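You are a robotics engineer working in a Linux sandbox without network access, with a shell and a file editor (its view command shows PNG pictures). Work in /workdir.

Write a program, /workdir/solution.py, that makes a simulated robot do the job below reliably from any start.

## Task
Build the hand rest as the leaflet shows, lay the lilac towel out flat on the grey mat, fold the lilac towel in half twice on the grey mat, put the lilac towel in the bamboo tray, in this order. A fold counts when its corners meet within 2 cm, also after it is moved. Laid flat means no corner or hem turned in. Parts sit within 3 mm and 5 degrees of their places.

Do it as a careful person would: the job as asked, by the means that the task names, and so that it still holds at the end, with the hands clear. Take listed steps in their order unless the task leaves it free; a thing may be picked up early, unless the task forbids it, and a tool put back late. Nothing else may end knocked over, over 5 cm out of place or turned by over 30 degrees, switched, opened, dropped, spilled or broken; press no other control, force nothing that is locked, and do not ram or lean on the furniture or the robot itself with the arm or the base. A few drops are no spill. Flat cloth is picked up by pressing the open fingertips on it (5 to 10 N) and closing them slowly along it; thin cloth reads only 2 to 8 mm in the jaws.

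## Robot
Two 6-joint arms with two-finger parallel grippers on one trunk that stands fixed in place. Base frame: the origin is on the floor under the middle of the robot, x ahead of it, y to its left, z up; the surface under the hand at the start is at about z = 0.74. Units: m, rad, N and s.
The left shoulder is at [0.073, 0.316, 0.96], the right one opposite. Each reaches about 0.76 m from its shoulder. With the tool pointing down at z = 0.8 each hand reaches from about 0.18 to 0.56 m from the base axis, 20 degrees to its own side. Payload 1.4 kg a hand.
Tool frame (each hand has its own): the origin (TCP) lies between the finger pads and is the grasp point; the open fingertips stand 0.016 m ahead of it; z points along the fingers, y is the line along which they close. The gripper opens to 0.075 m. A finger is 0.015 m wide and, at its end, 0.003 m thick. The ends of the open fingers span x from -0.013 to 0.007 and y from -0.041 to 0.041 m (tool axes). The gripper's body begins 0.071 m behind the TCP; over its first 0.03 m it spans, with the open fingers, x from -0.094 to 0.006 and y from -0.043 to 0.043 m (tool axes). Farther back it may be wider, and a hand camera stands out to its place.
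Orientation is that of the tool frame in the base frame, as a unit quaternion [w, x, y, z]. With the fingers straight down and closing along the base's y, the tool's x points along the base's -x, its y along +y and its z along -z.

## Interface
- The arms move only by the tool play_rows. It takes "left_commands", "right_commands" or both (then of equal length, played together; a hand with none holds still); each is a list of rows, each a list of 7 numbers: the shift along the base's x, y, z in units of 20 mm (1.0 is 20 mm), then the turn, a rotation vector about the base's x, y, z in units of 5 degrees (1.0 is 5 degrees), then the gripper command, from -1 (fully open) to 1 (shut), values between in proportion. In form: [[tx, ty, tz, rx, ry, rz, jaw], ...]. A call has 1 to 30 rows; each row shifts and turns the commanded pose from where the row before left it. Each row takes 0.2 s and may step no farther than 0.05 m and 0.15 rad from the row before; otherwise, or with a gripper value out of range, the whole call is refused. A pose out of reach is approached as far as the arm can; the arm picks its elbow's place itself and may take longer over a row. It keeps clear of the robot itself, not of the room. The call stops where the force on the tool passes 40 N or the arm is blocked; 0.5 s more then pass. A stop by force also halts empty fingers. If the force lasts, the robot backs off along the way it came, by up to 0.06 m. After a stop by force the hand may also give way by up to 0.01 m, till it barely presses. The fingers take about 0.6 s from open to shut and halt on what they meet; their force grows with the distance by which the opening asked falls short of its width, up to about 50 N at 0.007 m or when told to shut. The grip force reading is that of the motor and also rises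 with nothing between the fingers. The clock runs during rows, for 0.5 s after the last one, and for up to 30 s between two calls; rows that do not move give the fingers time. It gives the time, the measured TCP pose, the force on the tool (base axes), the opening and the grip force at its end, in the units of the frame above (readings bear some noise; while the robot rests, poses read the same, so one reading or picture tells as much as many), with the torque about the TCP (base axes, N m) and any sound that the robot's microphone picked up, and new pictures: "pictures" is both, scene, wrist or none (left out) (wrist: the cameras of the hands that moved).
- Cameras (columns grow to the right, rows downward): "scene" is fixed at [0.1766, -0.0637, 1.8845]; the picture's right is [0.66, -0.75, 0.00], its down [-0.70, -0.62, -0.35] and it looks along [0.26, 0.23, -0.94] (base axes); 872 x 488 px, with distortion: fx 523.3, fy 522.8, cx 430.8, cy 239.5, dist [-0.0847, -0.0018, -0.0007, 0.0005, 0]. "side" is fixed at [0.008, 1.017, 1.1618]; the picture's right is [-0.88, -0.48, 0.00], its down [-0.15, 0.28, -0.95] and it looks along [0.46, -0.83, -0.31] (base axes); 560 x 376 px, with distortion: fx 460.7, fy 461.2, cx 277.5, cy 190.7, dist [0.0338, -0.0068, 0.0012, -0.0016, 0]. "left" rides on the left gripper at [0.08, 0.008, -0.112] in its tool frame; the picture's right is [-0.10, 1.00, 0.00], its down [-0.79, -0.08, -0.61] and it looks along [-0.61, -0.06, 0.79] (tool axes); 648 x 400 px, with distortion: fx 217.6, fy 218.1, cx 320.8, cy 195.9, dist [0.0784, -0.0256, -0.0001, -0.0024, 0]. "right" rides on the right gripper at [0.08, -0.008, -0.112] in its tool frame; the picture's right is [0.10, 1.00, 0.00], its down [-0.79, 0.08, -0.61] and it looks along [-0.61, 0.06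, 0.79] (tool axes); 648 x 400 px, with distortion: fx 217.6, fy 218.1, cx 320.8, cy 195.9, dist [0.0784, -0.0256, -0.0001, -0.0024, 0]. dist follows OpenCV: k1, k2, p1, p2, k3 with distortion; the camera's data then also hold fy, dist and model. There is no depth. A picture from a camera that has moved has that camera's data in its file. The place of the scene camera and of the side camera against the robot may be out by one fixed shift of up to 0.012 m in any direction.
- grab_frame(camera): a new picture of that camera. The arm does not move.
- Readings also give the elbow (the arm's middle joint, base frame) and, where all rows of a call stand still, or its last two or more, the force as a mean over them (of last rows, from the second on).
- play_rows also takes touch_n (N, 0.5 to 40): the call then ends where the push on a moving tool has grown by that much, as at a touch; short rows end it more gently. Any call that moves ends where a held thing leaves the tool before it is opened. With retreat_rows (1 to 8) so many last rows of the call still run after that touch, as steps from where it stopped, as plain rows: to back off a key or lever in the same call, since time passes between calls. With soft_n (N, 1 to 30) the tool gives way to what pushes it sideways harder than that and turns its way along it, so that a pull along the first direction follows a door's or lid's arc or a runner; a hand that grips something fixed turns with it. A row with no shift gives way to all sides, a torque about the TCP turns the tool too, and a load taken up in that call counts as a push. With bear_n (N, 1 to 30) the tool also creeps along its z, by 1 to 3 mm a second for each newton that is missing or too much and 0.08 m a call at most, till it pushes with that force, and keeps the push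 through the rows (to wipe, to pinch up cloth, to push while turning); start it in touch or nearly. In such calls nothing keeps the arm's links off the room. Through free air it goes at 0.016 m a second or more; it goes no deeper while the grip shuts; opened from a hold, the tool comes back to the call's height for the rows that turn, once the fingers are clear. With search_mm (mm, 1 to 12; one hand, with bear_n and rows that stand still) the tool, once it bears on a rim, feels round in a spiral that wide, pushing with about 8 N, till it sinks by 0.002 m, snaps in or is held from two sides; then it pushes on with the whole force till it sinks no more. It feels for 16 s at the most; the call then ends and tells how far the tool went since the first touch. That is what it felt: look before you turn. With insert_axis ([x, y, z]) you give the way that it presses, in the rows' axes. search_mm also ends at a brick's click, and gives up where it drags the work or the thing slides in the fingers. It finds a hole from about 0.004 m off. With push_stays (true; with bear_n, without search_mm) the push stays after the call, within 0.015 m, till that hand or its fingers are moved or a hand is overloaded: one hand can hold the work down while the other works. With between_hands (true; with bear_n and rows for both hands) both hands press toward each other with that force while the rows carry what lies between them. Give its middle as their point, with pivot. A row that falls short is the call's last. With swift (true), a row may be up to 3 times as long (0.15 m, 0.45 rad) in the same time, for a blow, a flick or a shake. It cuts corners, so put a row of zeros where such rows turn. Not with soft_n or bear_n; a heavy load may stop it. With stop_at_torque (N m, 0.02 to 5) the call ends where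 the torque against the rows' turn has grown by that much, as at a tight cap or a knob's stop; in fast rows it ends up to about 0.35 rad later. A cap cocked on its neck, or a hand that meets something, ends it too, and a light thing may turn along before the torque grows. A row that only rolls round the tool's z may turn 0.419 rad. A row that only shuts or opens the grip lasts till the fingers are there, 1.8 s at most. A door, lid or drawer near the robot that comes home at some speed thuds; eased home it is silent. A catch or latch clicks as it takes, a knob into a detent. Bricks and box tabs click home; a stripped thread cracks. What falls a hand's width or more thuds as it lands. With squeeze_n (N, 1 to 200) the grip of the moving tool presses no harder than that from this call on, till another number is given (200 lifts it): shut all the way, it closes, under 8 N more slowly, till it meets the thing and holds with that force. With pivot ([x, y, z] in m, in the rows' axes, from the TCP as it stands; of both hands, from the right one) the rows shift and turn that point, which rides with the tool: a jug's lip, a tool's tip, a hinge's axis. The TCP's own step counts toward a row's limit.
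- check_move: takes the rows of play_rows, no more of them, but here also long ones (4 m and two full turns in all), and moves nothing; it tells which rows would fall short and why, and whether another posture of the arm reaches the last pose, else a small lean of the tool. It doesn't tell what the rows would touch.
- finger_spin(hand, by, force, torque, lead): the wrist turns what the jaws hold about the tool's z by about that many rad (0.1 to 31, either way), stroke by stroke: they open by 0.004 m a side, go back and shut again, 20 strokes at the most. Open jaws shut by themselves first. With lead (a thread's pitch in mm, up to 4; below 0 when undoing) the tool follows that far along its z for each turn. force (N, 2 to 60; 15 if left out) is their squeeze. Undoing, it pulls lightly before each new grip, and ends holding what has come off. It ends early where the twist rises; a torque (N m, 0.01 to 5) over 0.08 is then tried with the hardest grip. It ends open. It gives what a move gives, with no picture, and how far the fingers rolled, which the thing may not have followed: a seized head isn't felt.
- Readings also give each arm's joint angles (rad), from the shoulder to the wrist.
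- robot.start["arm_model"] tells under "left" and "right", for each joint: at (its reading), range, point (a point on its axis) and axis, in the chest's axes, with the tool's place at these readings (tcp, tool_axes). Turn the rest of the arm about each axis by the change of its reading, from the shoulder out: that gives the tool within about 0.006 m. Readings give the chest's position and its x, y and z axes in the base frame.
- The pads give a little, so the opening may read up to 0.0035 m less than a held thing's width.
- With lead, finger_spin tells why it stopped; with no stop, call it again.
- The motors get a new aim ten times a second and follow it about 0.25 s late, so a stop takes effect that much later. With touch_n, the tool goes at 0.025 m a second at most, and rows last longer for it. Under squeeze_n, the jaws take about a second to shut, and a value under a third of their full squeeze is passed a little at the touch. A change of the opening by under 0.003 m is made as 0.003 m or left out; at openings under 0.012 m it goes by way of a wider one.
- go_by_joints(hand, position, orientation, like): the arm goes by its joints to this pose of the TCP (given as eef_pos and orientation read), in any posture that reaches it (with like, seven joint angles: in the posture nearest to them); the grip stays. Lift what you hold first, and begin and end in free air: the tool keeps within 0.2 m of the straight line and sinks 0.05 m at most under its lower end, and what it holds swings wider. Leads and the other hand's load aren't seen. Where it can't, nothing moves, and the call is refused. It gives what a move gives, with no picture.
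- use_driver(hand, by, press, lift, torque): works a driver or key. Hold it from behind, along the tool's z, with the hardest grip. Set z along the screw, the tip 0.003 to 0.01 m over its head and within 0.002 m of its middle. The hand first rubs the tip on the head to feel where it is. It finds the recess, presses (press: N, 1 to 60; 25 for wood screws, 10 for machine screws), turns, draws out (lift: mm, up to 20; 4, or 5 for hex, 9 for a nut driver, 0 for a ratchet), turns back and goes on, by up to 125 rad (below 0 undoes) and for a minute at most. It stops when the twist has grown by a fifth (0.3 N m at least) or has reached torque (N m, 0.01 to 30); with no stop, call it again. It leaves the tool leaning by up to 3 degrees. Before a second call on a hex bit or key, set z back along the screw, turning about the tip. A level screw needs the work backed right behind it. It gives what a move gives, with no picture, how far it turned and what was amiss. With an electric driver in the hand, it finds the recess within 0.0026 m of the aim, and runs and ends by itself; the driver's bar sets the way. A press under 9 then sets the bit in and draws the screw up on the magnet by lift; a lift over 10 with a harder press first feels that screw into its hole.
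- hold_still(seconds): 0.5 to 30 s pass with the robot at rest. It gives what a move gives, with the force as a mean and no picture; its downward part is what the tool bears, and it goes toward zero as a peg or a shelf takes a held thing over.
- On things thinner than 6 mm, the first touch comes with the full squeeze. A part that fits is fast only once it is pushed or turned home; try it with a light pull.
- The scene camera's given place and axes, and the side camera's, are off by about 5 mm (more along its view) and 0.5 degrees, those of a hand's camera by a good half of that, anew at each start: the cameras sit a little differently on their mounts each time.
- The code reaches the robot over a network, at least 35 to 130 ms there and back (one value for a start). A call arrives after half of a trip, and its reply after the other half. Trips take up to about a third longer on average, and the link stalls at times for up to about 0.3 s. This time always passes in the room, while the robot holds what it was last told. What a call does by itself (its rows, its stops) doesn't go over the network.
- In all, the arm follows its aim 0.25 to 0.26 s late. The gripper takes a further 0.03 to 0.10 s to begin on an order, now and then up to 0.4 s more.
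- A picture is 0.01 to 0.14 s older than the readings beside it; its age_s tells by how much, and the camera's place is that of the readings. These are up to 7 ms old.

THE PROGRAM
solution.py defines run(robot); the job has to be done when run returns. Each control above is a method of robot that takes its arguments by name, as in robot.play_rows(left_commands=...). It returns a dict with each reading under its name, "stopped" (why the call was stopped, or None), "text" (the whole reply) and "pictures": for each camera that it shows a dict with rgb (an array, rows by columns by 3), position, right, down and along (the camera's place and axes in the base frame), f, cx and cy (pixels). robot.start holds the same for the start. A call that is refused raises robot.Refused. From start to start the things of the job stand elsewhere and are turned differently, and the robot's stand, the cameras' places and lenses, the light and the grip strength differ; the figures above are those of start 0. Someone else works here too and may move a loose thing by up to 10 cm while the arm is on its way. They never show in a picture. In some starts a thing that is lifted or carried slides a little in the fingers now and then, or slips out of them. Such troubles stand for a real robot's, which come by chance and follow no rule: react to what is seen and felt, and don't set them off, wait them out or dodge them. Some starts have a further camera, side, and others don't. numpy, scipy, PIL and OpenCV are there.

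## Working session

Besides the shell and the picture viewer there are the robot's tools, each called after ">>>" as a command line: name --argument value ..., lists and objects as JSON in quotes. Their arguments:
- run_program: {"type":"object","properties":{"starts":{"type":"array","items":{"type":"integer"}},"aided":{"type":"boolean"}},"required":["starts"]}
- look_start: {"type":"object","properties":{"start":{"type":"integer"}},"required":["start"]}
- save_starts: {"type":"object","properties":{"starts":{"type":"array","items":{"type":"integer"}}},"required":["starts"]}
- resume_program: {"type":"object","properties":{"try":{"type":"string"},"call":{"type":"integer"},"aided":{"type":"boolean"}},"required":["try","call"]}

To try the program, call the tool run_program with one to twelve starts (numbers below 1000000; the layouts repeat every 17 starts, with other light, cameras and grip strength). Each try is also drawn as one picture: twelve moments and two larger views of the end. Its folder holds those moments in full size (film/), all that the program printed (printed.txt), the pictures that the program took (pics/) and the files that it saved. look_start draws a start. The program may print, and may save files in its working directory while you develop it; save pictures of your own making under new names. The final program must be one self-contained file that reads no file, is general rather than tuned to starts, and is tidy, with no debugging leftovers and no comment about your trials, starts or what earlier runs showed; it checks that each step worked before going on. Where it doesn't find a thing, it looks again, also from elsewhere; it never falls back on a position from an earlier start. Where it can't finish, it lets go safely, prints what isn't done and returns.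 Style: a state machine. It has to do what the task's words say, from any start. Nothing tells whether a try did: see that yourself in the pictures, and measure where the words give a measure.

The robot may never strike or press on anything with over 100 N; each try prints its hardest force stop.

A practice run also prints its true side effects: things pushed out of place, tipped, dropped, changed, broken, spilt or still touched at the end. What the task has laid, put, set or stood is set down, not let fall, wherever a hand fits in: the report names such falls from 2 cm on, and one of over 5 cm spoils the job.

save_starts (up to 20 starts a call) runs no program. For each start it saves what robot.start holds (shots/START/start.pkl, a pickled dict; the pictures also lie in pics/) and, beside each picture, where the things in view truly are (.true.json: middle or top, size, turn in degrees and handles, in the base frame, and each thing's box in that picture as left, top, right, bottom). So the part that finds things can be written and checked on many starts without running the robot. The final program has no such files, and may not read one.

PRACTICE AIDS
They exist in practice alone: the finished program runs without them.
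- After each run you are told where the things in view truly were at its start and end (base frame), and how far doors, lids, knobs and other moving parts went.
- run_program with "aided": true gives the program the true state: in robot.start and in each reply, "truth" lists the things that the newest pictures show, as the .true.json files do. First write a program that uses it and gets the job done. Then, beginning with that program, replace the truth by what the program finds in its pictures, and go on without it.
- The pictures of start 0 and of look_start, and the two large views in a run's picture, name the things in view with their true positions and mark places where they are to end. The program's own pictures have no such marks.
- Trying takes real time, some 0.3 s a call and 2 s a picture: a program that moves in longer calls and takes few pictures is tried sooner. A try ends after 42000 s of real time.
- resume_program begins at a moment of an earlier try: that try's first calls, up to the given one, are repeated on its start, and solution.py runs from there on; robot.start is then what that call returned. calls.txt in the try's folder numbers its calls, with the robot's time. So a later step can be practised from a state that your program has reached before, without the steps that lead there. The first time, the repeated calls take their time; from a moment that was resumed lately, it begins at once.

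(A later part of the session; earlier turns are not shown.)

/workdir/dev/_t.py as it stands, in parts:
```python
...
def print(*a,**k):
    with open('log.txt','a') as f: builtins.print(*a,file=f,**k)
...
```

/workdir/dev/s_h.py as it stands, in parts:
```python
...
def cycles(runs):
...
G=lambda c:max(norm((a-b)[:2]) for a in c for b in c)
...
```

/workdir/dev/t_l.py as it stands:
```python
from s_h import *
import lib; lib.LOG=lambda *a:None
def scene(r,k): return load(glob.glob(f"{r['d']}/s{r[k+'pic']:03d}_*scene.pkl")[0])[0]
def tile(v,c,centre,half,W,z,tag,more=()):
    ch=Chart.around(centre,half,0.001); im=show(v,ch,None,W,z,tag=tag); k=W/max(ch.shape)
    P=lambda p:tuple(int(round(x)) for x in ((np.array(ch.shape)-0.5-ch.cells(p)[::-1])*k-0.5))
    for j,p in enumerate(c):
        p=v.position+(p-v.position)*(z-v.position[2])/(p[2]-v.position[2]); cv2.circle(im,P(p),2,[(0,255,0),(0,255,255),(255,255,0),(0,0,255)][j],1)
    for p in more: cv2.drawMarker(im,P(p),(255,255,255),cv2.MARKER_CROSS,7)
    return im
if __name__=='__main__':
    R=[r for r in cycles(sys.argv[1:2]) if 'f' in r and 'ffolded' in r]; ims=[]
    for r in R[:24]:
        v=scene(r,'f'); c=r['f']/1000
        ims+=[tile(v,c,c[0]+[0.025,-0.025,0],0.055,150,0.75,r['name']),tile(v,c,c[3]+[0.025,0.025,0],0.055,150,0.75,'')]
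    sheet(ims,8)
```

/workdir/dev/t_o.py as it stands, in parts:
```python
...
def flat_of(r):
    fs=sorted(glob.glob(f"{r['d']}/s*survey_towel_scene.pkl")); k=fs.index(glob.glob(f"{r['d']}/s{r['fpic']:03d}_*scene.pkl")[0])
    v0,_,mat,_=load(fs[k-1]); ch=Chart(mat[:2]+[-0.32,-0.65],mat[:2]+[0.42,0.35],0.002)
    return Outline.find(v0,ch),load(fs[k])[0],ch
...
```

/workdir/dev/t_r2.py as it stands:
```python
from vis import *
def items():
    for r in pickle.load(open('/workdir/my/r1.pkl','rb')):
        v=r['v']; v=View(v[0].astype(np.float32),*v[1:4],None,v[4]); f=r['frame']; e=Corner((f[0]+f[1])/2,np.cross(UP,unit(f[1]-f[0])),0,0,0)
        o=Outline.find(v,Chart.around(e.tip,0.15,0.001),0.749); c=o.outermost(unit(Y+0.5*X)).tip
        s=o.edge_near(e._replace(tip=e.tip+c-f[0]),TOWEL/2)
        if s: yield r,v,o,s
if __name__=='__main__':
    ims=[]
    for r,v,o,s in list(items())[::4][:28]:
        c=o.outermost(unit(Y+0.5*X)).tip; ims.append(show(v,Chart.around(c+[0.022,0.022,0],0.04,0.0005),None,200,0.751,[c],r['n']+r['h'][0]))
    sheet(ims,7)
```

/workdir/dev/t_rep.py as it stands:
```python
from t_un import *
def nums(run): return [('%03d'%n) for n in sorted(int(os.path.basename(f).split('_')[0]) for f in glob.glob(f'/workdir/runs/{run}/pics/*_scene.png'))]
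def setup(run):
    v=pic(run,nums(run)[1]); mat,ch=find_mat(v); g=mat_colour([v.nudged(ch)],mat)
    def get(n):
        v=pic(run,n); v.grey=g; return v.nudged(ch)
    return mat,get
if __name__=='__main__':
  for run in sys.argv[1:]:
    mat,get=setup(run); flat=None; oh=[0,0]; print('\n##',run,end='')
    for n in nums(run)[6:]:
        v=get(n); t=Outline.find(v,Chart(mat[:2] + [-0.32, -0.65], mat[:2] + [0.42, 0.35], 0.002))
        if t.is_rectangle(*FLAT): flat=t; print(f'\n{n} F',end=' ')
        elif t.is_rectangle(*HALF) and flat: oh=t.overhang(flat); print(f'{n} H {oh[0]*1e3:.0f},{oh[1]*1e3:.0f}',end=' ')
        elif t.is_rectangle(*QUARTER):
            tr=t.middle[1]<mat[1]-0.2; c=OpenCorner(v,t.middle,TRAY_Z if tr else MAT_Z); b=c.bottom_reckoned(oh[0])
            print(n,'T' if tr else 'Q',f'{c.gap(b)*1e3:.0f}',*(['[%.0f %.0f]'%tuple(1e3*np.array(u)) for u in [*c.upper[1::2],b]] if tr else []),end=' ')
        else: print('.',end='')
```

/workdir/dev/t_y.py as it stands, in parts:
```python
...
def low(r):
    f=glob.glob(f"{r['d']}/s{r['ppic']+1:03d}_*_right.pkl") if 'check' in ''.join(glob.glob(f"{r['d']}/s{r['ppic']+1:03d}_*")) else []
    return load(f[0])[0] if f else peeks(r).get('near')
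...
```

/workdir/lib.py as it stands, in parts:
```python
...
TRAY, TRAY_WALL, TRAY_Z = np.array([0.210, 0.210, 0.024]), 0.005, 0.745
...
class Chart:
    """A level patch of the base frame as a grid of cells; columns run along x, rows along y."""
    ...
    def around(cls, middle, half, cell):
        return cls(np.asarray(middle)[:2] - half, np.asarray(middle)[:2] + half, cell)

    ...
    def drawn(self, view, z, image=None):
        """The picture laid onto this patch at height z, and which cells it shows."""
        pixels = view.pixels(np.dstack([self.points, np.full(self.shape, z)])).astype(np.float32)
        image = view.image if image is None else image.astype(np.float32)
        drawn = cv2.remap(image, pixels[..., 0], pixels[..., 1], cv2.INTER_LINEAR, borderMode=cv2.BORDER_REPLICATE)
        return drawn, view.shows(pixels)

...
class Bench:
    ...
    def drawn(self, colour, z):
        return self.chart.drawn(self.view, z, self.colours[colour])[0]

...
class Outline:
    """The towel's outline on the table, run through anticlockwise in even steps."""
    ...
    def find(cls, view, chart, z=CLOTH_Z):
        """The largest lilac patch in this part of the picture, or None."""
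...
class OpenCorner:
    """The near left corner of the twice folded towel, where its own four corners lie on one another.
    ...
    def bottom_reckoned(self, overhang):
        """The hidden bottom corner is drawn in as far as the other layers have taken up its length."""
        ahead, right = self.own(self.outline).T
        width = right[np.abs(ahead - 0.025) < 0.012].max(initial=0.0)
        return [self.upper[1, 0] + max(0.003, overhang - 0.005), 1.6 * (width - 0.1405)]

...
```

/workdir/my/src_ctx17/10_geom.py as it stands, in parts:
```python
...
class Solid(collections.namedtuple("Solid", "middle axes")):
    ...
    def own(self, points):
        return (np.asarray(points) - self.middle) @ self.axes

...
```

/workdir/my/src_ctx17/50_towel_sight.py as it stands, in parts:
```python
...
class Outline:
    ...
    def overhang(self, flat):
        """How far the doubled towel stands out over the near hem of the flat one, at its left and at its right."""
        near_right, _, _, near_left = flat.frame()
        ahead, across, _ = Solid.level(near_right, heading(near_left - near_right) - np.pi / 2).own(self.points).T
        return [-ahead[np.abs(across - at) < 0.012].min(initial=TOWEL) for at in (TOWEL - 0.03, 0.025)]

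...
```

View /workdir/runs/107_start180/film.png

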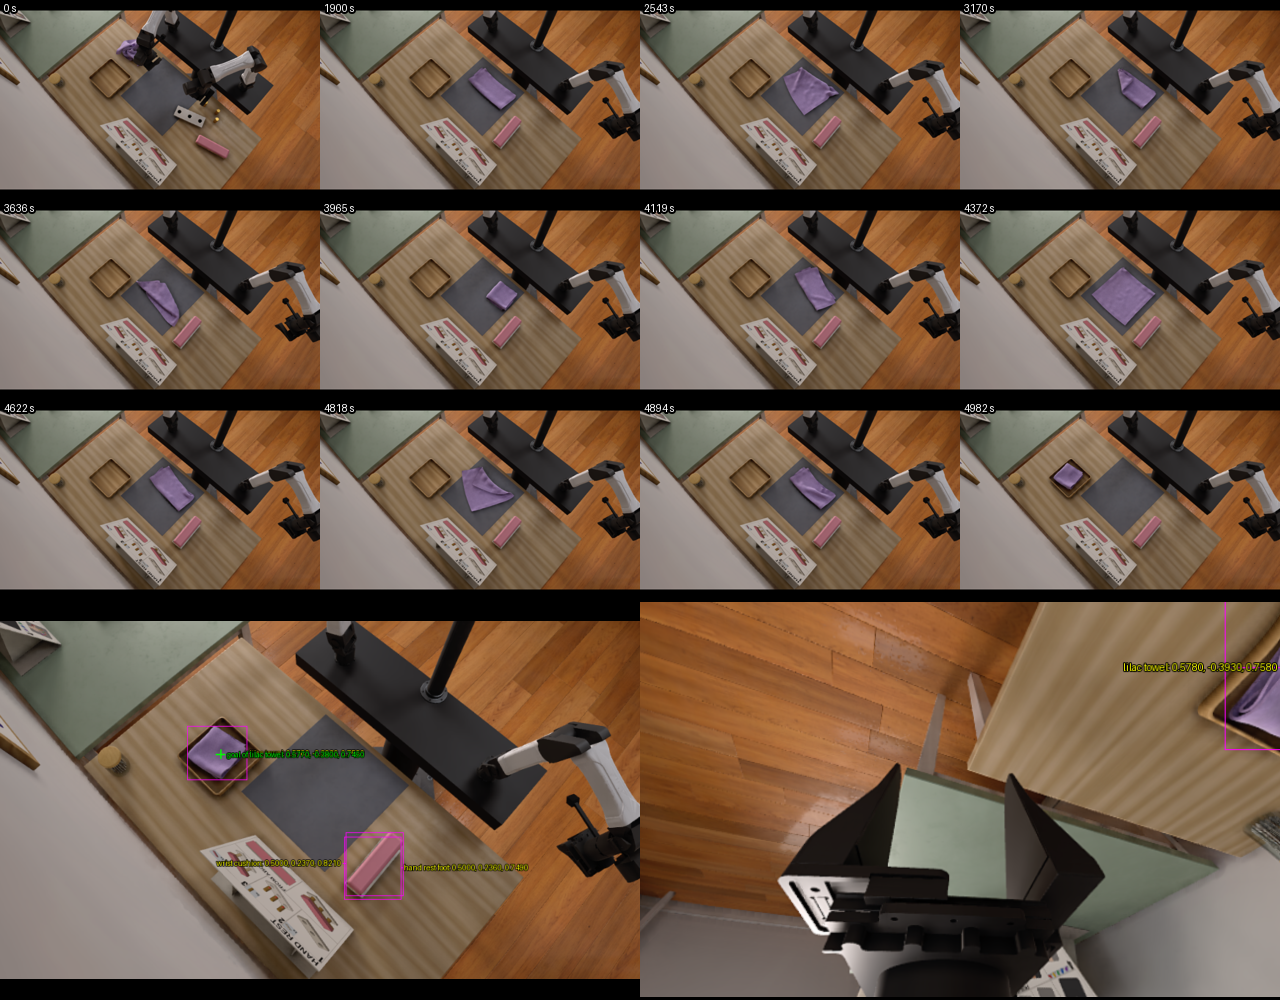

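```bash
cd /workdir/dev && nproc && for k in 172 173 174 175 176 177 178 179 180 181 182 183; do (timeout 550 python3 t_rep.py 107_start$k > /tmp/rep_$k.txt 2>&1 &) ; done; sleep 100; cat /tmp/rep_1{72,73,74,75,76,77,78,79,80,81,82,83}.txt
```

```text
2

## 107_start172....
221 F 243 H 10,13 260 Q 21 277 T 14 [3 -6] [6 -8] [8 6] ..
349 F 370 H 8,3 386 Q 21 403 T 23 [6 -12] [12 -19] [10 -12] .
443 F 463 H 6,16 479 Q 22 495 T 16 [-10 -2] [1 -14] [-7 -3] 
## 107_start173.........
303 F 324 H 1,5 341 Q 33 ..
408 F 429 H 15,30 ...
511 F 531 H 21,22 ..
584 F 604 H 3,22 618 H 5,23 637 H -31,-19 655 H -16,-0 .
694 F 714 H 11,5 730 Q 27 746 T 20 [2 -10] [10 -17] [8 -5] .
783 F 803 H 3,16 819 Q 31 ..
873 F 893 H 11,8 ..
966 F 997 H 18,13 1014 Q 28 1030 T 30 [5 -17] [13 -27] [19 -14] ..
1087 F 1118 H 15,6 1145 Q 23 1161 T 23 [1 0] [11 -20] [12 -4] ..
1217 F 1237 H 17,1 1253 Q 31 ...
1346 F 1366 H 0,36 ..
1419 F 1439 H 9,17 1455 Q 25 1471 T 27 [-11 -6] [-7 -10] [-7 17] .......
1644 F 1664 H 4,7 1691 Q 30 ..
1744 F 1764 H 8,7 1780 Q 26 1796 T 22 [9 -11] [14 -17] [12 -5] .
1845 F 1865 H 7,6 1881 Q 25 1897 T 23 [0 4] [15 -14] [3 -1] ..
1953 F 1973 H 26,23 ..
2038 F 2058 H 2,5 2085 Q 25 2101 T 19 [3 -12] [8 -17] [6 -5] 
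## 107_start174....
243 F 
264 F 284 H 1,10 301 Q 21 318 T 15 [-5 -4] [-0 -11] [-2 4] ..
390 F 411 H 7,10 428 Q 24 445 T 19 [4 -5] [12 -15] [7 -12] ..
503 F 523 H 5,8 539 Q 20 555 T 14 [-9 -8] [-2 -14] [-6 -3] 
## 107_start175.....
243 F 
262 F 282 H 4,7 299 Q 37 .
335 F 355 H 1,3 372 Q 21 389 T 23 [-19 7] [-3 -10] [-16 1] ..
447 F 466 H 15,8 482 Q 23 498 T 15 [5 -2] [10 -7] [15 -2] .
537 F 556 H 2,13 572 Q 26 588 T 28 [4 5] [24 -15] [7 -11] ..655 H -7,7 684 H -1,2 
713 F 732 H 8,8 748 Q 24 764 T 20 [-1 4] [11 -10] [3 8] .
802 F 821 H 5,36 ...
887 F 906 H 9,10 922 Q 19 938 T 12 [-1 -6] [3 -12] [3 -4] 
## 107_start176....
238 F 258 H 17,6 275 Q 18 292 T 15 [-4 -9] [2 -15] [8 -1] .
333 F 353 H 4,9 370 Q 20 387 T 16 [-0 -7] [7 -15] [3 -6] 
## 107_start177....
241 F 261 H 10,7 278 Q 28 295 T 14 [-4 -9] [2 -14] [2 -6] 
## 107_start178......
265 F 286 H 15,6 303 Q 22 320 T 18 [6 -5] [12 -10] [16 8] 
## 107_start179....
229 F 249 H 2,9 266 Q 18 284 T 12 [1 4] [9 -3] [4 7] 
## 107_start180......
285 F 305 H 10,12 322 Q 27 339 T 27 [-8 17] [4 -7] [-3 20] ..
398 F 417 H 4,24 ...
488 F 507 H 11,11 523 Q 21 539 T 23 [-8 -1] [9 -17] [-1 -0] ..
595 F 614 H 8,11 630 Q 19 646 T 23 [-1 5] [9 -15] [2 -9] ...
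755 F 774 H 10,41 ..
839 F 858 H 14,14 874 Q 22 890 T 23 [-6 7] [4 -13] [2 6] ...
975 F 994 H 10,17 1010 Q 28 1026 T 27 [-6 1] [8 -11] [-1 15] .1076 H 15,13 
1094 F 1113 H 7,13 1129 Q 27 1145 T 21 [-4 1] [10 -13] [-1 5] ..
1202 F 1221 H 16,16 1237 Q 24 1253 T 22 [-5 2] [9 -15] [6 4] ..
1310 F 1329 H 16,13 1345 Q 30 ...
1427 F 1446 H 8,21 ...
1528 F 1547 H 2,24 1559 H 3,23 ....
1692 F 1711 H 6,23 1724 H 4,23 1742 H -2,-5 1760 H 6,9 1766 H 7,10 
1795 F 1814 H 3,25 .......
1974 F 1993 H 5,17 2009 Q 29 ..
2060 F ......
2187 F 2206 H 7,20 ...
2296 F 2315 H 7,48 .....
2419 F 2438 H 8,21 2454 Q 38 2470 T 34 [-7 13] [18 -9] [-4 10] 
## 107_start181.........
297 F .
349 F 369 H 9,10 386 Q 28 414 T 23 [-8 -6] [3 -17] [-4 5] ...
491 F 510 H 11,5 526 Q 19 565 T 22 [-0 -7] [11 -20] [6 2] .
604 F 623 H 3,9 639 Q 34 ..
703 F 722 H 3,9 738 Q 22 754 T 16 [-0 -4] [8 -12] [3 3] .
792 F 822 H 12,5 838 Q 18 865 T 19 [-0 -4] [4 -7] [7 12] ..
932 F 962 H 15,10 978 Q 18 994 T 21 [-0 -9] [11 -18] [10 -3] ..
1072 F 1091 H 8,15 1107 Q 26 1134 T 27 [-6 -4] [4 -14] [-3 12] ........
1336 F 1355 H 2,12 1371 Q 26 1387 T 21 [2 -4] [12 -11] [5 10] ..
1443 F 1462 H 6,10 1478 Q 20 1494 T 20 [-15 -12] [-11 -16] [-12 -4] .
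1543 F 1562 H 2,6 1578 Q 35 1591 Q 23 ..
1690 F 1709 H 5,9 1725 Q 33 ..
1789 F 1808 H 4,14 1824 Q 29 ...
1896 F 1926 H 19,17 1943 Q 20 .
1978 F 1997 H 4,25 ..
2061 F 2080 H 5,22 ..
2144 F 2163 H 3,4 2179 Q 37 ..
2232 F 2251 H 16,14 2267 Q 24 2283 T 22 [2 6] [7 1] [13 18] ...
2369 F 2399 H 12,18 2415 Q 26 2431 T 21 [-8 -4] [6 -18] [-1 2] 
## 107_start182....
237 F 258 H 12,8 276 Q 32 ..
332 F 353 H 7,5 371 Q 21 388 T 14 [-2 -0] [7 -9] [1 4] 
## 107_start183....
246 F 267 H 10,5 284 Q 26 301 T 20 [1 -6] [12 -17] [6 -4] .
341 F 361 H 4,17 378 Q 26 395 T 25 [-5 9] [8 -12] [-2 9] ..
456 F 477 H 4,9 493 Q 26 509 T 15 [-4 -0] [4 -11] [-1 3] 
```

```bash
cd /workdir/dev && cat t_un.py | head -30; cat > t_177.py <<'E'
from t_rep import *
import lib
run=sys.argv[1]; ns=sys.argv[2]; nw=sys.argv[3]
mat,get=setup(run); v=get(ns)
t=Outline.find(v,Chart(mat[:2] + [-0.32, -0.65], mat[:2] + [0.42, 0.35], 0.002))
c=OpenCorner(v,t.middle,TRAY_Z); print(mat,c.top,c.upper*1e3,np.array(c.bottom_reckoned(0.01))*1e3)
ch=Chart.around(c.top+0.04*(c.ahead+c.right),0.11,0.0004)
im=ch.drawn(v,0.765)[0]
im=np.clip(im*1.4,0,255).astype(np.uint8).copy()
w=cv2.imread(f'/workdir/runs/{run}/pics/{nw}_right.png')[...,::-1]
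w=cv2.resize(w[60:300,180:460],None,fx=im.shape[0]/240,fy=im.shape[0]/240,interpolation=cv2.INTER_CUBIC)
cv2.imwrite('/workdir/my/v177.png',np.hstack([im,np.clip(w*1.3,0,255).astype(np.uint8)])[...,::-1])
E
python3 t_177.py 107_start177 295 297
```

```text
from vis import *
import json
from PIL import Image
def pic(run,n,cam='scene'):
    d=json.load(open(f'/workdir/runs/{run}/pics/{n}_{cam}.json')); d['rgb']=np.array(Image.open(f'/workdir/runs/{run}/pics/{n}_{cam}.png').convert('RGB'))
    return View.of(d)
def setup(run):
    v=pic(run,sorted(os.path.basename(f)[:3] for f in glob.glob(f'/workdir/runs/{run}/pics/*_scene.png'))[1]); mat,ch=find_mat(v); g=mat_colour([v.nudged(ch)],mat)
    def get(n):
        v=pic(run,n); v.grey=g; return v.nudged(ch)
    return mat,get
if __name__=='__main__':
    mat,get=setup('087_start100'); print(mat)
    for n in ['053','076','097','123','148','153']:
        v=get(n); b=Bench(v,mat); print(n,b.foot.middle,b.cushion.middle,b.filled,[(p.middle[:2],stands(p)) for p in b.posts])
    v=get('053'); c=colours(v)
    t=tints(v,0.8)
    im=np.hstack([v.image[190:350,210:450,::-1],np.dstack([c['gold'][190:350,210:450]*255]*3),np.dstack([c['wood'][190:350,210:450]*255]*3)])
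    v=get('148'); c=colours(v)
    im2=np.hstack([v.image[190:350,210:450,::-1],np.dstack([c['gold'][190:350,210:450]*255]*3),np.dstack([c['wood'][190:350,210:450]*255]*3)])
    cv2.imwrite('/workdir/my/a.png',cv2.resize(np.vstack([im,im2]).astype(np.uint8),None,fx=2.5,fy=2.5))
[ 0.471 -0.009  0.741  0.001] [ 0.559 -0.283  0.768] [[  0.      0.   ]
 [ -3.535  -9.175]
 [ -2.642 -10.82 ]
 [  2.033 -13.826]] [ 1.465 -5.912]
```

View /workdir/my/v177.png

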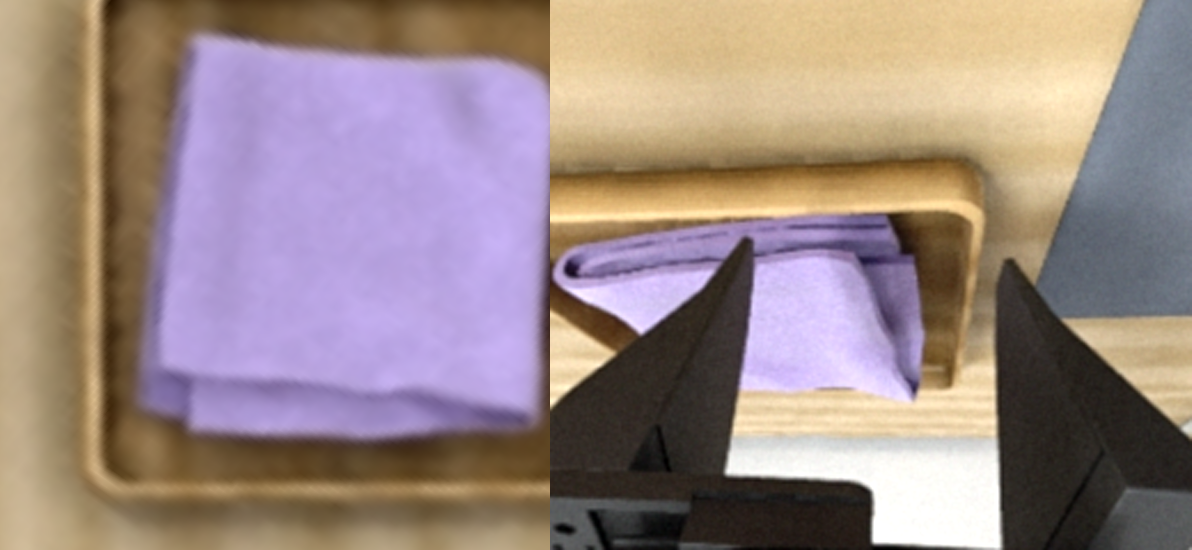

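```bash
cd /workdir/dev && cat >> t_177.py <<'E'
o=c.own(c.outline); m=(o.max(1)<0.05); np.set_printoptions(precision=1,suppress=True,linewidth=200); print((o[m]*1e3).T); print(c.ahead*100,c.right*100)
E
python3 t_177.py 107_start177 295 297; ls ../my/*.pkl | head -40; ls | tr '\n' ' '
```

```text
[ 0.471 -0.009  0.741  0.001] [ 0.559 -0.283  0.768] [[  0.      0.   ]
 [ -3.535  -9.175]
 [ -2.642 -10.82 ]
 [  2.033 -13.826]] [ 1.465 -5.912]
[[ 48.5  46.5  44.5  42.5  40.5  38.5  36.5  34.5  32.5  30.6  28.6  26.6  24.6  22.6  20.6  18.7  16.9  15.1  13.3  11.4   9.5   7.7   5.8   3.9   2.    0.3  -1.3  -2.6  -3.5  -3.8  -3.8  -3.8
   -3.8  -3.8  -3.5  -3.1  -2.9  -2.8  -2.3  -2.   -2.   -2.   -2.   -2.   -1.7  -1.3  -1.1  -1.1  -1.1  -1.   -0.6  -0.2  -0.    0.3   0.7   0.8   0.9   1.3]
 [-15.3 -15.6 -15.9 -16.1 -16.4 -16.7 -16.8 -16.7 -16.6 -16.8 -17.  -17.  -16.8 -16.9 -17.1 -16.8 -16.2 -15.6 -15.  -14.5 -14.1 -13.5 -13.1 -12.8 -12.3 -11.6 -10.6  -9.3  -7.7  -5.7  -3.8  -1.8
    0.2   2.2   4.2   6.2   8.2  10.2  12.2  14.2  16.1  18.1  20.1  22.1  24.1  26.1  28.1  30.1  32.   34.   36.   38.   40.   42.   44.   46.   48.   50. ]]
[100.    0.8   0. ] [ 13.8 -99.    0. ]
../my/D.pkl
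../my/E.pkl
../my/cal_7.pkl
../my/cal_s164.pkl
../my/cal_s165.pkl
../my/cal_s166.pkl
../my/cal_s166_b.pkl
../my/cal_s170.pkl
../my/calset.pkl
../my/grip.pkl
../my/lr.pkl
../my/lr3.pkl
../my/lr5.pkl
../my/lr9.pkl
../my/r1.pkl
../my/valset.pkl
__pycache__ _t.py a1.py a2.py a3.py b1.py cal_data.py callof.py cam0.py crop.py cs.py e1.py e2.py e3.py e4.py e5.py e6.py ed.py fit0.py fit1.py gap.py grip_fit.py h.py j.py k0.py lint.py m0.py mkcal.py mkset.py mkval.py p.py probe.py ps.py pz.py s_a.py s_b.py s_c.py s_cu.py s_cu2.py s_f.py s_g.py s_h.py s_i.py s_k.py s_k2.py s_o.py s_p.py s_po.py s_r.py s_s.py s_t.py s_y.py sheet.py sv.sh t.py t_1.py t_15.py t_177.py t_a.py t_b.py t_bench.py t_c.py t_cal.py t_cal2.py t_cal3.py t_cal4.py t_col.py t_cu.py t_cu2.py t_d.py t_dim.py t_dim2.py t_e.py t_e2.py t_e3.py t_f.py t_ff.py t_fuzz.py t_g.py t_h.py t_hp.py t_k.py t_l.py t_lr.py t_lr2.py t_lr3.py t_lr4.py t_lr5.py t_lr6.py t_lr7.py t_lr8.py t_lr9.py t_m.py t_mem.py t_n.py t_o.py t_p.py t_p1.py t_plan.py t_posts.py t_posts2.py t_q.py t_q2.py t_r.py t_r1.py t_r2.py t_r3.py t_rep.py t_rs.py t_tab.py t_tw.py t_u.py t_un.py t_v.py t_w.py t_x.py t_y.py t_z.py t_zz.py truth.py vis.py x.py x_apex.py x_base.py x_cyc.py x_pat.py zoom.py 
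```

```bash
cd /workdir/dev && ls ../runs/107_start177 ../my/ends* ; cat t_lr9.py; cat s_h.py; cat t_r3.py; ls -la ../my/*.pkl
```

```text
../my/ends_107.txt

../runs/107_start177:
calls.txt
film
film.png
pics
printed.txt
solution.py
from s_h import *
D=[]
for r in cycles(['080','081','082','099','100','104','105','106']):
    if 'f' not in r or 'spinchedpic' not in r: continue
    f=glob.glob(f"{r['d']}/s{r['fpic']+2:03d}_second_fold_*.pkl")
    if not f: continue
    v,tw,mat,tmat=load(f[0]); D.append((r['name'],r['f'],f[0]))
pickle.dump(D,open('/workdir/my/lr9.pkl','wb')); print(len(D))
ims=[]
for n,c,f in D[::4][:18]:
    v=load(f)[0]; ch=Chart.around(c[3]/1e3+[0.025,0.02,0],0.05,0.0005); ims.append(show(v,ch,None,240,0.751,c[2:]/1e3,n+' '+f[-9:-4]+' %d'%(c[2]-c[3])[1]))
sheet(ims,6)
from vis import *
import re
# fold 1 T-B; fold 2: T-left, T-right, B-right against B-left: held, after, in the tray
def parse(l): return np.array([[int(x) for x in m.split()] for m in re.findall(r'\(([-\d ]+)\)',l)])
def cycles(runs):
    R=[]
    for d in sorted(sum((glob.glob(f'/workdir/runs/{a}_start*') for a in runs),[]),key=lambda d:(d.split('/')[-1][:3],int(d.split('start')[1]))):
        L=(open(d+"/log.txt").read() if os.path.exists(d+"/log.txt") else "").split('\n'); r=None; last=None; act=None
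        for i,l in enumerate(L):
            if l.startswith('== '):
                st=l.split()[1]
                if st=='first_fold':
                    c=last; m=c.mean(0); order=[int(np.argmax((c-m)[:,:2]@v)) for v in ([-1,1],[1,1],[1,-1],[-1,-1])]
                    r=dict(d=d,name=d.split('/')[-1].replace('start','')[1:],flat=c[order],call=int(l.split()[3]),v={},bad=''); R.append(r)
                if st in('first_fold','second_fold','put_away'): act=st[0]
                elif st not in('survey_towel','recover') and not st.startswith('check'): act=None
            if not act: 
                if l.startswith('     T open'): last=parse(l)
                continue
            if re.match(r'\[\d+\] gap ',l): r[act+'est']=1000*float(l.split()[2])
            if l.startswith('     variant'): r['v']=eval(l[13:])
            if l and l[0] not in ' [=': r['bad']+=act+':'+l.split(': ')[-1][:30]+';'
            if l.startswith('     T open'):
                last=parse(l); h=L[i-1].split(); tag=h[1]
                if tag=='area': tag=''; r[act+'pic']=int(h[0][1:])
                elif 'w=' in h[-1]: r[act+tag+'w']=float(h[-1][2:]); r[act+tag+'p']=parse(L[i-1]); r[act+'hand']=h[3]; r[act+tag+'pic']=int(h[2][1:])
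                r[act+tag]=last[order]; r[act+tag+'open']=float(l.split()[2])
    return R
G=lambda c:max(norm((a-b)[:2]) for a in c for b in c)
if __name__=='__main__':
    f=lambda v:'%3d%4d'%tuple(v[:2]); S=lambda c,ks=(1,2,3):','.join(f(c[k]-c[0]) for k in ks)
    for r in sorted(cycles(sys.argv[1:]),key=lambda r:os.environ.get('K') and str([r['v'].get(k) for k in os.environ['K'].split(',')]) or ''):
        o=f"{r['name']:6s}"+' '.join(str(len(v) if isinstance(v,tuple) else v) for v in r['v'].values())
        if 'f' in r: c=r['f']; o+=f" L{f(c[1]-c[0])} R{f(c[2]-c[3])}"
        if 's' in r and 'sfolded' in r: o+=f" |{r['shand']} {r['spinchedw']} {S(r['s'])} G{G(r['s']):2.0f}/{r.get('sest',0):2.0f}"
        if 'p' in r and 'pdown' in r: o+=f" |{r['ppinchedw']} {S(r['p'])} G{G(r['p']):2.0f}/{r.get('pest',0):2.0f}"
        print(o,r['bad'])
from t_r2 import *
def laid(v,o,e):
    inward,ahead=e.inward,np.cross(e.inward,UP)
    lower=o.outermost(unit(inward+0.5*ahead)).tip
    p,d=top_edge(v,at_height(lower,0.755)-0.008*inward,ahead,inward)
    q,g=top_edge(v,p-0.015*ahead,inward,ahead)
    return lower,p,d,crossing(p,d,q,g)
ims=[]; A=[]
for k,(r,v,o,s) in enumerate(items()):
    c,p,d,t=laid(v,o,s); ahead=np.cross(s.inward,UP); R=1e3*(t-c)@s.inward; Ra=1e3*(t-c)@ahead; R3=1e3*(p+0.04*d-s.tip)@s.inward
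    if r['n'][:3]<'160': print(r['n'],'%.0f %.0f %.0f'%(Ra,R,R3),end='; ')
    if k%3==1: ims.append(show(v,Chart.around(c+[0.022,0.022,0],0.04,0.0005),None,170,0.755,[t,p+0.04*d],r['n']+r['h'][0]+' %.0f %.0f'%(Ra,R)))
    A.append([int(r['n'][:3]),r['h']=='left',Ra,R,R3,*(1e3*np.r_[r['T'][0],r['T'][1][-1]*[1,-1],r['T'][2]] if 'T' in r else [np.nan]*5),1e3*r['Q'][0] if 'Q' in r else np.nan])
sheet(ims[:32],8); A=np.array(A); np.save('/workdir/my/r3.npy',A); ok=np.isfinite(A[:,5])
print(); print('h Ra R R3 G Da D b0 b1 Q'); print(np.corrcoef(A[ok,1:10].T)[:4].round(2))
for n in np.unique(A[:,0]): k=A[:,0]==n; print(int(n),k.sum(),np.nanmedian(A[k,1:],0).round(0),np.nanstd(A[k,2:5],0).round(0))
-rw-r--r-- 1 agent agent     77907 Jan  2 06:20 ../my/D.pkl
-rw-r--r-- 1 agent agent     15329 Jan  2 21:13 ../my/E.pkl
-rw-r--r-- 1 agent agent      1010 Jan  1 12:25 ../my/cal_7.pkl
-rw-r--r-- 1 agent agent       948 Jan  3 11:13 ../my/cal_s164.pkl
-rw-r--r-- 1 agent agent       948 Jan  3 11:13 ../my/cal_s165.pkl
-rw-r--r-- 1 agent agent       948 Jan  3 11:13 ../my/cal_s166.pkl
-rw-r--r-- 1 agent agent       948 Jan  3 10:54 ../my/cal_s166_b.pkl
-rw-r--r-- 1 agent agent       948 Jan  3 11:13 ../my/cal_s170.pkl
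-rw-r--r-- 1 agent agent    943308 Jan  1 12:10 ../my/calset.pkl
-rw-r--r-- 1 agent agent      3648 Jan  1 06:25 ../my/grip.pkl
-rw-r--r-- 1 agent agent 178816319 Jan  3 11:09 ../my/lr.pkl
-rw-r--r-- 1 agent agent     47730 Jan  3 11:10 ../my/lr3.pkl
-rw-r--r-- 1 agent agent     79299 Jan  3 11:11 ../my/lr5.pkl
-rw-r--r-- 1 agent agent      1097 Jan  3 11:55 ../my/lr9.pkl
-rw-r--r-- 1 agent agent  68505216 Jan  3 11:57 ../my/r1.pkl
-rw-r--r-- 1 agent agent     31150 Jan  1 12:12 ../my/valset.pkl
```

```bash
cd /workdir/dev && cat vis.py; grep -l "bottom_seen" *.py; for f in $(grep -l "bottom_seen" t_*.py | head -3); do echo "## $f"; cat $f; done; python3 - <<'E'
from s_h import *
R=cycles(['%03d'%k for k in range(40,107)])
import collections
print(len(R), collections.Counter(r['d'].split('/')[-1][:3] for r in R if 'p' in r and 'pdown' in r))
E
```

```text
import sys; sys.path.insert(0,'/workdir')
from lib import *
import pickle,glob,os
np.set_printoptions(precision=3,suppress=True,linewidth=200)
def load(f):
    t=pickle.load(open(f,'rb')); img,pos,ax,lens,hid,tw,mat,tmat=t[:8]
    v=View(img.astype(np.float32),pos,ax,lens,np.unpackbits(hid)[:img.shape[0]*img.shape[1]].reshape(img.shape[:2])>0,t[8] if len(t)>8 else None)
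    return v,tw,mat,tmat
def show(v,ch,o,W,z=0.745,marks=(),tag=''):
    d,sh=ch.drawn(v,z); d[~sh]*=0.4; k=W/max(ch.shape)
    g=np.log(0.45)/np.log(d.mean()/255); im=cv2.resize((255*(d/255)**min(g,1)).astype(np.uint8)[:,:,::-1].transpose(1,0,2)[::-1,::-1].copy(),None,fx=k,fy=k)
    P=lambda p:tuple(int(round(x)) for x in ((np.array(ch.shape)-0.5-ch.cells(p)[::-1])*k-0.5))
    if o:
        for p in o.points[::2]: cv2.circle(im,P(p),0,(0,255,255),1)
        for c in o.corners():
            cv2.line(im,P(c.tip),P(c.tip+0.02*c.inward),(0,0,255),1); cv2.putText(im,f'{c.score*100:.0f}',P(c.tip-0.012*c.inward),0,0.45,(0,0,255),1)
    for p in marks: cv2.circle(im,P(p),4,(0,255,0),1)
    out=np.zeros((W,W,3),np.uint8); out[:im.shape[0],:im.shape[1]]=im[:W,:W]; cv2.putText(out,tag,(3,14),0,0.45,(0,255,0),1); return out
def sheet(ims,cols):
    while len(ims)%cols: ims.append(ims[0]*0)
    cv2.imwrite('/workdir/my/a.png',np.vstack([np.hstack(ims[i:i+cols]) for i in range(0,len(ims),cols)]))
def loadT(f):
    v,tw,mat,tmat=load(f); T=pickle.load(open(f,'rb'))[9]; mine=lambda p:placed(np.array(p)-tmat[:3],mat)
    P={n:Solid.level(mine(T[n]['centre']),np.radians(T[n]['yaw'])+mat[3]) for n in ('hand rest foot','wrist cushion') if n in T}
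    P['posts']=[Solid.level(mine(t['centre'])) for t in T['posts'] if t['tilt']<20]; P['lying']=[mine(t['centre']) for t in T['posts'] if t['tilt']>=20]
    return v,P,mat
def overlay(v,pts,centre,half,W,tag=''):
    k=W/(2*half); c=np.array(centre).round(); M=np.array([[k,0,-k*(c[0]-half)],[0,k,-k*(c[1]-half)]])
    im=cv2.warpAffine(v.image[:,:,::-1],M,(W,W),flags=cv2.INTER_CUBIC).clip(0,255); g=np.log(0.45)/np.log(max(im.mean(),20)/255); im=(255*(im/255)**min(g,1)).astype(np.uint8)
    for p in pts:
        px=v.pixels(p)
        for q in px[v.shows(px)]: cv2.circle(im,tuple((M@np.r_[q,1]*16).round().astype(int).tolist()),14,(255,0,0),-1,cv2.LINE_AA,4)
    im=np.ascontiguousarray(im[::-1,::-1]); cv2.putText(im,tag,(3,14),0,0.45,(0,255,0),1); return im
t_x.py
t_z.py
## t_x.py
from t_v import *
from t_o import flat_of, scene
import lib; lib.LOG=lambda *a:None
R=[r for r in cycles(sys.argv[1:]) if 'p' in r and 'pdown' in r]; E=[]
for r in R:
    V=peeks(r); c=r['p']/1000
    if 'near' not in V: continue
    v=scene(r,'p'); oc=OpenCorner(v,c.mean(0)+[0.07,-0.07,0],TRAY_Z); b=oc.bottom_seen(V['near'])
    flat,v1,ch=flat_of(r); oh=Outline.find(v1,ch).overhang(flat)[0]
    mat=load(glob.glob(f"{r['d']}/s{r['ppic']:03d}_*scene.pkl")[0])[2]; tray=find_tray(v,mat); own=tray.own(oc.outline.points)*1000
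    print(r['name'],round(G(r['p'])),b and round(1000*oc.gap(b)),round(1000*oc.gap(oc.bottom_reckoned(oh))),'x',own[:,0].min().round(),own[:,0].max().round(),'y',own[:,1].min().round(),own[:,1].max().round(),'BL',(tray.own(c[0])*1000)[:2].round())
## t_z.py
from t_y import *
from t_o import flat_of
def te(view,corner,along,inward,runs,depths):
    slopes=np.linspace(-0.4,0.4,27)
    points = corner + runs[:, None] * along + (depths[:, None, None] + slopes[:, None] * runs)[..., None] * inward
    blue = np.log(blur(view.image[..., 2], 0.5) + 5)
    inside, outside = (sample(blue, view.pixels(points + side * inward)) for side in (0.0015, -0.0015))
    scores = np.clip(inside - outside, -0.08, 0.16).mean(2); best = scores.max(1)
    peaks = np.flatnonzero((best == ndimage.maximum_filter1d(best, 5)) & (best > 0.06))
    peak = peaks[-1] if len(peaks) else best.argmax()
    return depths[peak],best[peak]
R=[r for r in cycles(sys.argv[1:]) if 'p' in r and 'pdown' in r]; E=[]
for r in R:
    c=r['p']/1000; v=low(r)
    if v is None: continue
    oc=OpenCorner(scene(r,'p'),c.mean(0)+[0.07,-0.07,0],TRAY_Z); b=oc.bottom_seen(v); ax=np.array([oc.ahead,oc.right]); t=1000*(c-c[3])@ax.T
    chart=Chart.around(oc.top+0.012*(oc.ahead+oc.right),0.05,0.0005); lf=oc.outermost(Outline.find(v,chart,0.757),1.3,0.04)
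    e0=lf[1]-oc.upper[-1,1]; o=[]
    for a,L in((0.002,0.02),(0.004,0.03),(0.004,0.056)):
        e,s=te(v,at_height(oc.top,0.767),oc.ahead,oc.right,np.arange(a,L,0.002),e0+np.arange(-0.004,0.01,0.001)); o+=[1000*(lf[1]-e)]
    flat,v1,ch=flat_of(r); oh=Outline.find(v1,ch).overhang(flat)[0]
    E.append(dict(name=r['name'],G=G(r['p']),t=t,up=1000*oc.upper,b=None if b is None else 1000*np.array(b),br=1000*np.array(oc.bottom_reckoned(oh)),low=o))
pickle.dump(E,open('/workdir/my/E.pkl','wb'))Traceback (most recent call last):
  File "<stdin>", line 2, in <module>
  File "/workdir/dev/s_h.py", line 26, in cycles
    elif 'w=' in h[-1]: r[act+tag+'w']=float(h[-1][2:]); r[act+tag+'p']=parse(L[i-1]); r[act+'hand']=h[3]; r[act+tag+'pic']=int(h[2][1:])
                        ~^^^^^^^^^^^^^
TypeError: 'NoneType' object does not support item assignment
```

```bash
cd /workdir/dev && cat t_v.py t_o.py t_y.py | grep -v "^ *$" | cut -c1-260; python3 - <<'E'
from s_h import *
import collections
for k in range(60,107):
    try: R=cycles(['%03d'%k])
    except Exception as e: continue
    n=sum('p' in r and 'pdown' in r for r in R)
    if n: print(k,len(R),n,end='; ')
E
```

```text
from t_l import *
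def peeks(r):
    o={}
    for k in range(1,4):
        for f in glob.glob(f"{r['d']}/s{r['ppic']+k:03d}_*_right.pkl"):
            if f.split('_')[-2] in('top','obl','near'): o[f.split('_')[-2]]=load(f)[0]
    return o
def crop(v,c,half,W,tag):
    px=v.pixels(c); m=px.mean(0).round(); k=W/(2*half); M=np.array([[k,0,-k*(m[0]-half)],[0,k,-k*(m[1]-half)]])
    im=cv2.warpAffine(v.image[:,:,::-1],M,(W,W),flags=cv2.INTER_CUBIC).clip(0,255); g=np.log(0.45)/np.log(max(im.mean(),20)/255); im=(255*(im/255)**min(g,1)).astype(np.uint8)
    for j,q in enumerate(px): cv2.circle(im,tuple((M@np.r_[q,1]).round().astype(int).tolist()),2,[(0,255,0),(0,255,255),(255,255,0),(0,0,255)][j],1)
    cv2.putText(im,tag,(3,14),0,0.45,(0,255,0),1); return im
if __name__=='__main__':
    R=[r for r in cycles(sys.argv[1:2]) if 'p' in r and 'pdown' in r]; ims=[]; a=int(sys.argv[2])
    for r in R[a:a+8]:
        V=peeks(r); c=r['p']/1000
        ims+=[crop(V[k],c,45,230,f"{r['name']} G{G(r['p']):.0f}") if k in V else np.zeros((230,230,3),np.uint8) for k in('top','obl','near')]
    sheet(ims,6)
from t_l import *
def flat_of(r):
    fs=sorted(glob.glob(f"{r['d']}/s*survey_towel_scene.pkl")); k=fs.index(glob.glob(f"{r['d']}/s{r['fpic']:03d}_*scene.pkl")[0])
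    v0,_,mat,_=load(fs[k-1]); ch=Chart(mat[:2]+[-0.32,-0.65],mat[:2]+[0.42,0.35],0.002)
    return Outline.find(v0,ch),load(fs[k])[0],ch
def top_corner(view,start,first,second):
    top=start
    for _ in range(3): top=crossing(*top_edge(view,top,first,second),*top_edge(view,top,second,first))
    return top
def miss(flat,v,half):
    nr,fr,fl,nl=flat.frame(); ahead=unit(fl-nl+fr-nr); left=np.cross(UP,ahead); o=[]
    for c,inw in((nl,-left),(nr,left)):
        t=top_corner(v,at_height(c+0.002*ahead+0.004*inw,0.752),ahead,inw); o.append([(t-c)@ahead,(t-c)@left])
    return np.array(o)
if __name__=='__main__':
    A=[]
    for r in cycles(sys.argv[1:]):
        if 'f' not in r or G(r['f'][:2])>60: continue
        flat,v,ch=flat_of(r); half=Outline.find(v,ch); m=1000*miss(flat,v,half); F=r['f']; T=np.array([F[1]-F[0],F[2]-F[3]])[:,:2]
        oh=1000*np.array(half.overhang(flat)); A.append(np.r_[(m-T).ravel(),-oh-T[:,0]])
        if np.abs(A[-1][:4]).max()>6: print(r['name'],T.ravel(),m.round().ravel(),oh.round(),(F[[0,3]]-r['flat'][[0,3]])[:,:2].ravel())
    A=np.array(A); print(len(A),np.median(A,0),A.std(0),1.48*np.median(np.abs(A-np.median(A,0)),0))
from t_v import *
from t_o import scene
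def low(r):
    f=glob.glob(f"{r['d']}/s{r['ppic']+1:03d}_*_right.pkl") if 'check' in ''.join(glob.glob(f"{r['d']}/s{r['ppic']+1:03d}_*")) else []
    return load(f[0])[0] if f else peeks(r).get('near')
if __name__=='__main__':
    R=[r for r in cycles(sys.argv[1:2]) if 'p' in r and 'pdown' in r and r['name'].split('_')[1] in sys.argv[2:]]; ims=[]
    for r in R:
        c=r['p']/1000; v=low(r)
        ims+=[crop(scene(r,'p'),c,22,330,f"{r['name']} G{G(r['p']):.0f}"),crop(v,c,45,330,'') if v else np.zeros((330,330,3),np.uint8)]
    sheet(ims,4)
74 11 10; 78 3 3; 79 32 27; 80 43 24; 81 42 21; 82 32 21; 93 12 7; 104 1 1; 105 1 1; 106 1 1; 
```

```bash
cd /workdir/dev && cat t_l.py | head -12 | cut -c1-220; cat > mk_tr.py <<'E'
from t_y import *
from t_o import flat_of
import t_rep, json
D=[]
for r in cycles(['074','079','080','081','082','093','104','105','106']):
    if not('p' in r and 'pdown' in r) or G(r['p'])>45: continue
    try:
        c=r['p']/1000; v=low(r); s=scene(r,'p'); flat,v1,ch=flat_of(r); oh=Outline.find(v1,ch).overhang(flat)[0]
    except Exception as e: print(r['name'],repr(e)); continue
    for w in (s,v):
        if w: w.image=w.image.astype(np.uint8)
    D.append(dict(name=r['name'],G=G(r['p']),c=c,s=s,v=v,oh=oh,mid=c.mean(0)+[0.07,-0.07,0]))
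OH=dict(zip(range(172,184),[6,2,5,9,4,10,15,2,8,12,7,4]))
for l in open('/workdir/my/ends_107.txt'):
    k,c=l.split(' ',1); c=np.array(json.loads(c)); c=c[np.argsort(c[:,2])]; run=f'107_start{k}'
    mat,get=t_rep.setup(run); s=get(t_rep.nums(run)[-1]); t=Outline.find(s,Chart(mat[:2] + [-0.32, -0.65], mat[:2] + [0.42, 0.35], 0.002))
    s.image=s.image.astype(np.uint8)
    D.append(dict(name='7_'+k,G=1000*G(c),c=c,s=s,v=None,oh=OH[int(k)]/1e3,mid=t.middle))
pickle.dump(D,open('/workdir/my/tr.pkl','wb')); print(len(D),sum(d['v'] is not None for d in D),sum(d['G']<=20 for d in D))
E
python3 mk_tr.py
```

```text
from s_h import *
import lib; lib.LOG=lambda *a:None
def scene(r,k): return load(glob.glob(f"{r['d']}/s{r[k+'pic']:03d}_*scene.pkl")[0])[0]
def tile(v,c,centre,half,W,z,tag,more=()):
    ch=Chart.around(centre,half,0.001); im=show(v,ch,None,W,z,tag=tag); k=W/max(ch.shape)
    P=lambda p:tuple(int(round(x)) for x in ((np.array(ch.shape)-0.5-ch.cells(p)[::-1])*k-0.5))
    for j,p in enumerate(c):
        p=v.position+(p-v.position)*(z-v.position[2])/(p[2]-v.position[2]); cv2.circle(im,P(p),2,[(0,255,0),(0,255,255),(255,255,0),(0,0,255)][j],1)
    for p in more: cv2.drawMarker(im,P(p),(255,255,255),cv2.MARKER_CROSS,7)
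    return im
if __name__=='__main__':
    R=[r for r in cycles(sys.argv[1:2]) if 'f' in r and 'ffolded' in r]; ims=[]
125 58 70
```

```bash
cd /workdir && grep -n "def tints" -B1 -A16 src/*.py; grep -n "class View" -A45 src/20_camera.py
```

```text
src/45_parts_sight.py-11-
src/45_parts_sight.py:12:def tints(view, sigma=1.0):
src/45_parts_sight.py-13-    """Log red over green, log blue over green and log brightness, all against the mat's colour."""
src/45_parts_sight.py-14-    logs = np.log(blur(view.image, sigma) / view.grey + 0.03)
src/45_parts_sight.py-15-    return np.dstack([logs[..., 0] - logs[..., 1], logs[..., 2] - logs[..., 1], logs.mean(2)])
src/45_parts_sight.py-16-
src/45_parts_sight.py-17-
src/45_parts_sight.py-18-def ramp(values, low, high):
src/45_parts_sight.py-19-    return np.clip((values - low) / (high - low), 0.0, 1.0).astype(np.float32)
src/45_parts_sight.py-20-
src/45_parts_sight.py-21-
src/45_parts_sight.py-22-def colours(view):
src/45_parts_sight.py-23-    """How white, pale, black, gold, pink and wooden each pixel is, from 0 to 1."""
src/45_parts_sight.py-24-    red, blue, bright = np.moveaxis(tints(view, 0.8), 2, 0)
src/45_parts_sight.py-25-    colourless = ramp(blue - red, -0.42, -0.25) * ramp(red, 0.25, 0.15)
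src/45_parts_sight.py-26-    return {"white": colourless * ramp(bright, 0.1, 0.35),
src/45_parts_sight.py-27-            "pale": colourless * ramp(bright, -0.3, -0.05),
src/45_parts_sight.py-28-            "black": ramp(bright, -0.2, -1.0),
5:class View:
6-    """A picture with the place, axes and lens of the camera that took it."""
7-
8-    def __init__(self, image, position, axes, lens, hidden=None, grey=None):
9-        self.image, self.position, self.axes, self.lens, self.grey = image, position, axes, lens, grey
10-        self.hidden = np.zeros(image.shape[:2], bool) if hidden is None else hidden
11-
12-    @classmethod
13-    def of(cls, picture):
14-        left, _, right = np.linalg.svd(np.array([picture["right"], picture["down"], picture["along"]], float).T)
15-        matrix = np.array([[picture["f"], 0, picture["cx"]], [0, picture.get("fy", picture["f"]), picture["cy"]],
16-                           [0, 0, 1]], float)
17-        lens = matrix, np.array(picture.get("dist", np.zeros(5)), float)
18-        return cls(np.asarray(picture["rgb"], np.float32), np.array(picture["position"], float), left @ right, lens)
19-
20-    def standing(self, position, axes):
21-        return View(self.image, position, axes, self.lens, self.hidden, self.grey)
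22-
23-    def nudged(self, change):
24-        """The same picture from a pose shifted and turned in the camera's own axes."""
25-        return self.standing(self.position + self.axes @ change[:3], self.axes @ turn(change[3:6]))
26-
27-    def pixels(self, points):
28-        local = (np.asarray(points, float) - self.position) @ self.axes
29-        depth = np.maximum(local[..., 2], 1e-3)
30-        x, y = local[..., 0] / depth, local[..., 1] / depth
31-        matrix, (k1, k2, p1, p2, k3) = self.lens
32-        r2 = np.minimum(x * x + y * y, 3.0)
33-        gain = 1 + r2 * (k1 + r2 * (k2 + r2 * k3))
34-        u = x * gain + 2 * p1 * x * y + p2 * (r2 + 2 * np.minimum(x * x, 3.0))
35-        v = y * gain + 2 * p2 * x * y + p1 * (r2 + 2 * np.minimum(y * y, 3.0))
36-        return np.stack([u * matrix[0, 0] + matrix[0, 2], v * matrix[1, 1] + matrix[1, 2]], -1)
37-
38-    def rays(self, pixels):
39-        flat = cv2.undistortPointsIter(np.asarray(pixels, float).reshape(-1, 1, 2), *self.lens, None, None,
40-                                       (3, 30, 1e-6)).reshape(-1, 2)
41-        return unit(np.c_[flat, np.ones(len(flat))] @ self.axes.T)
42-
43-    def on_level(self, pixels, z):
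44-        rays = self.rays(pixels)
45-        return self.position + rays * ((z - self.position[2]) / np.minimum(rays[:, 2], -1e-3))[:, None]
46-
47-    def shows(self, pixels, border=2):
48-        """Which of the pixels lie in the picture and not behind the robot."""
49-        height, width = self.hidden.shape
50-        u, v = pixels[..., 0], pixels[..., 1]
```

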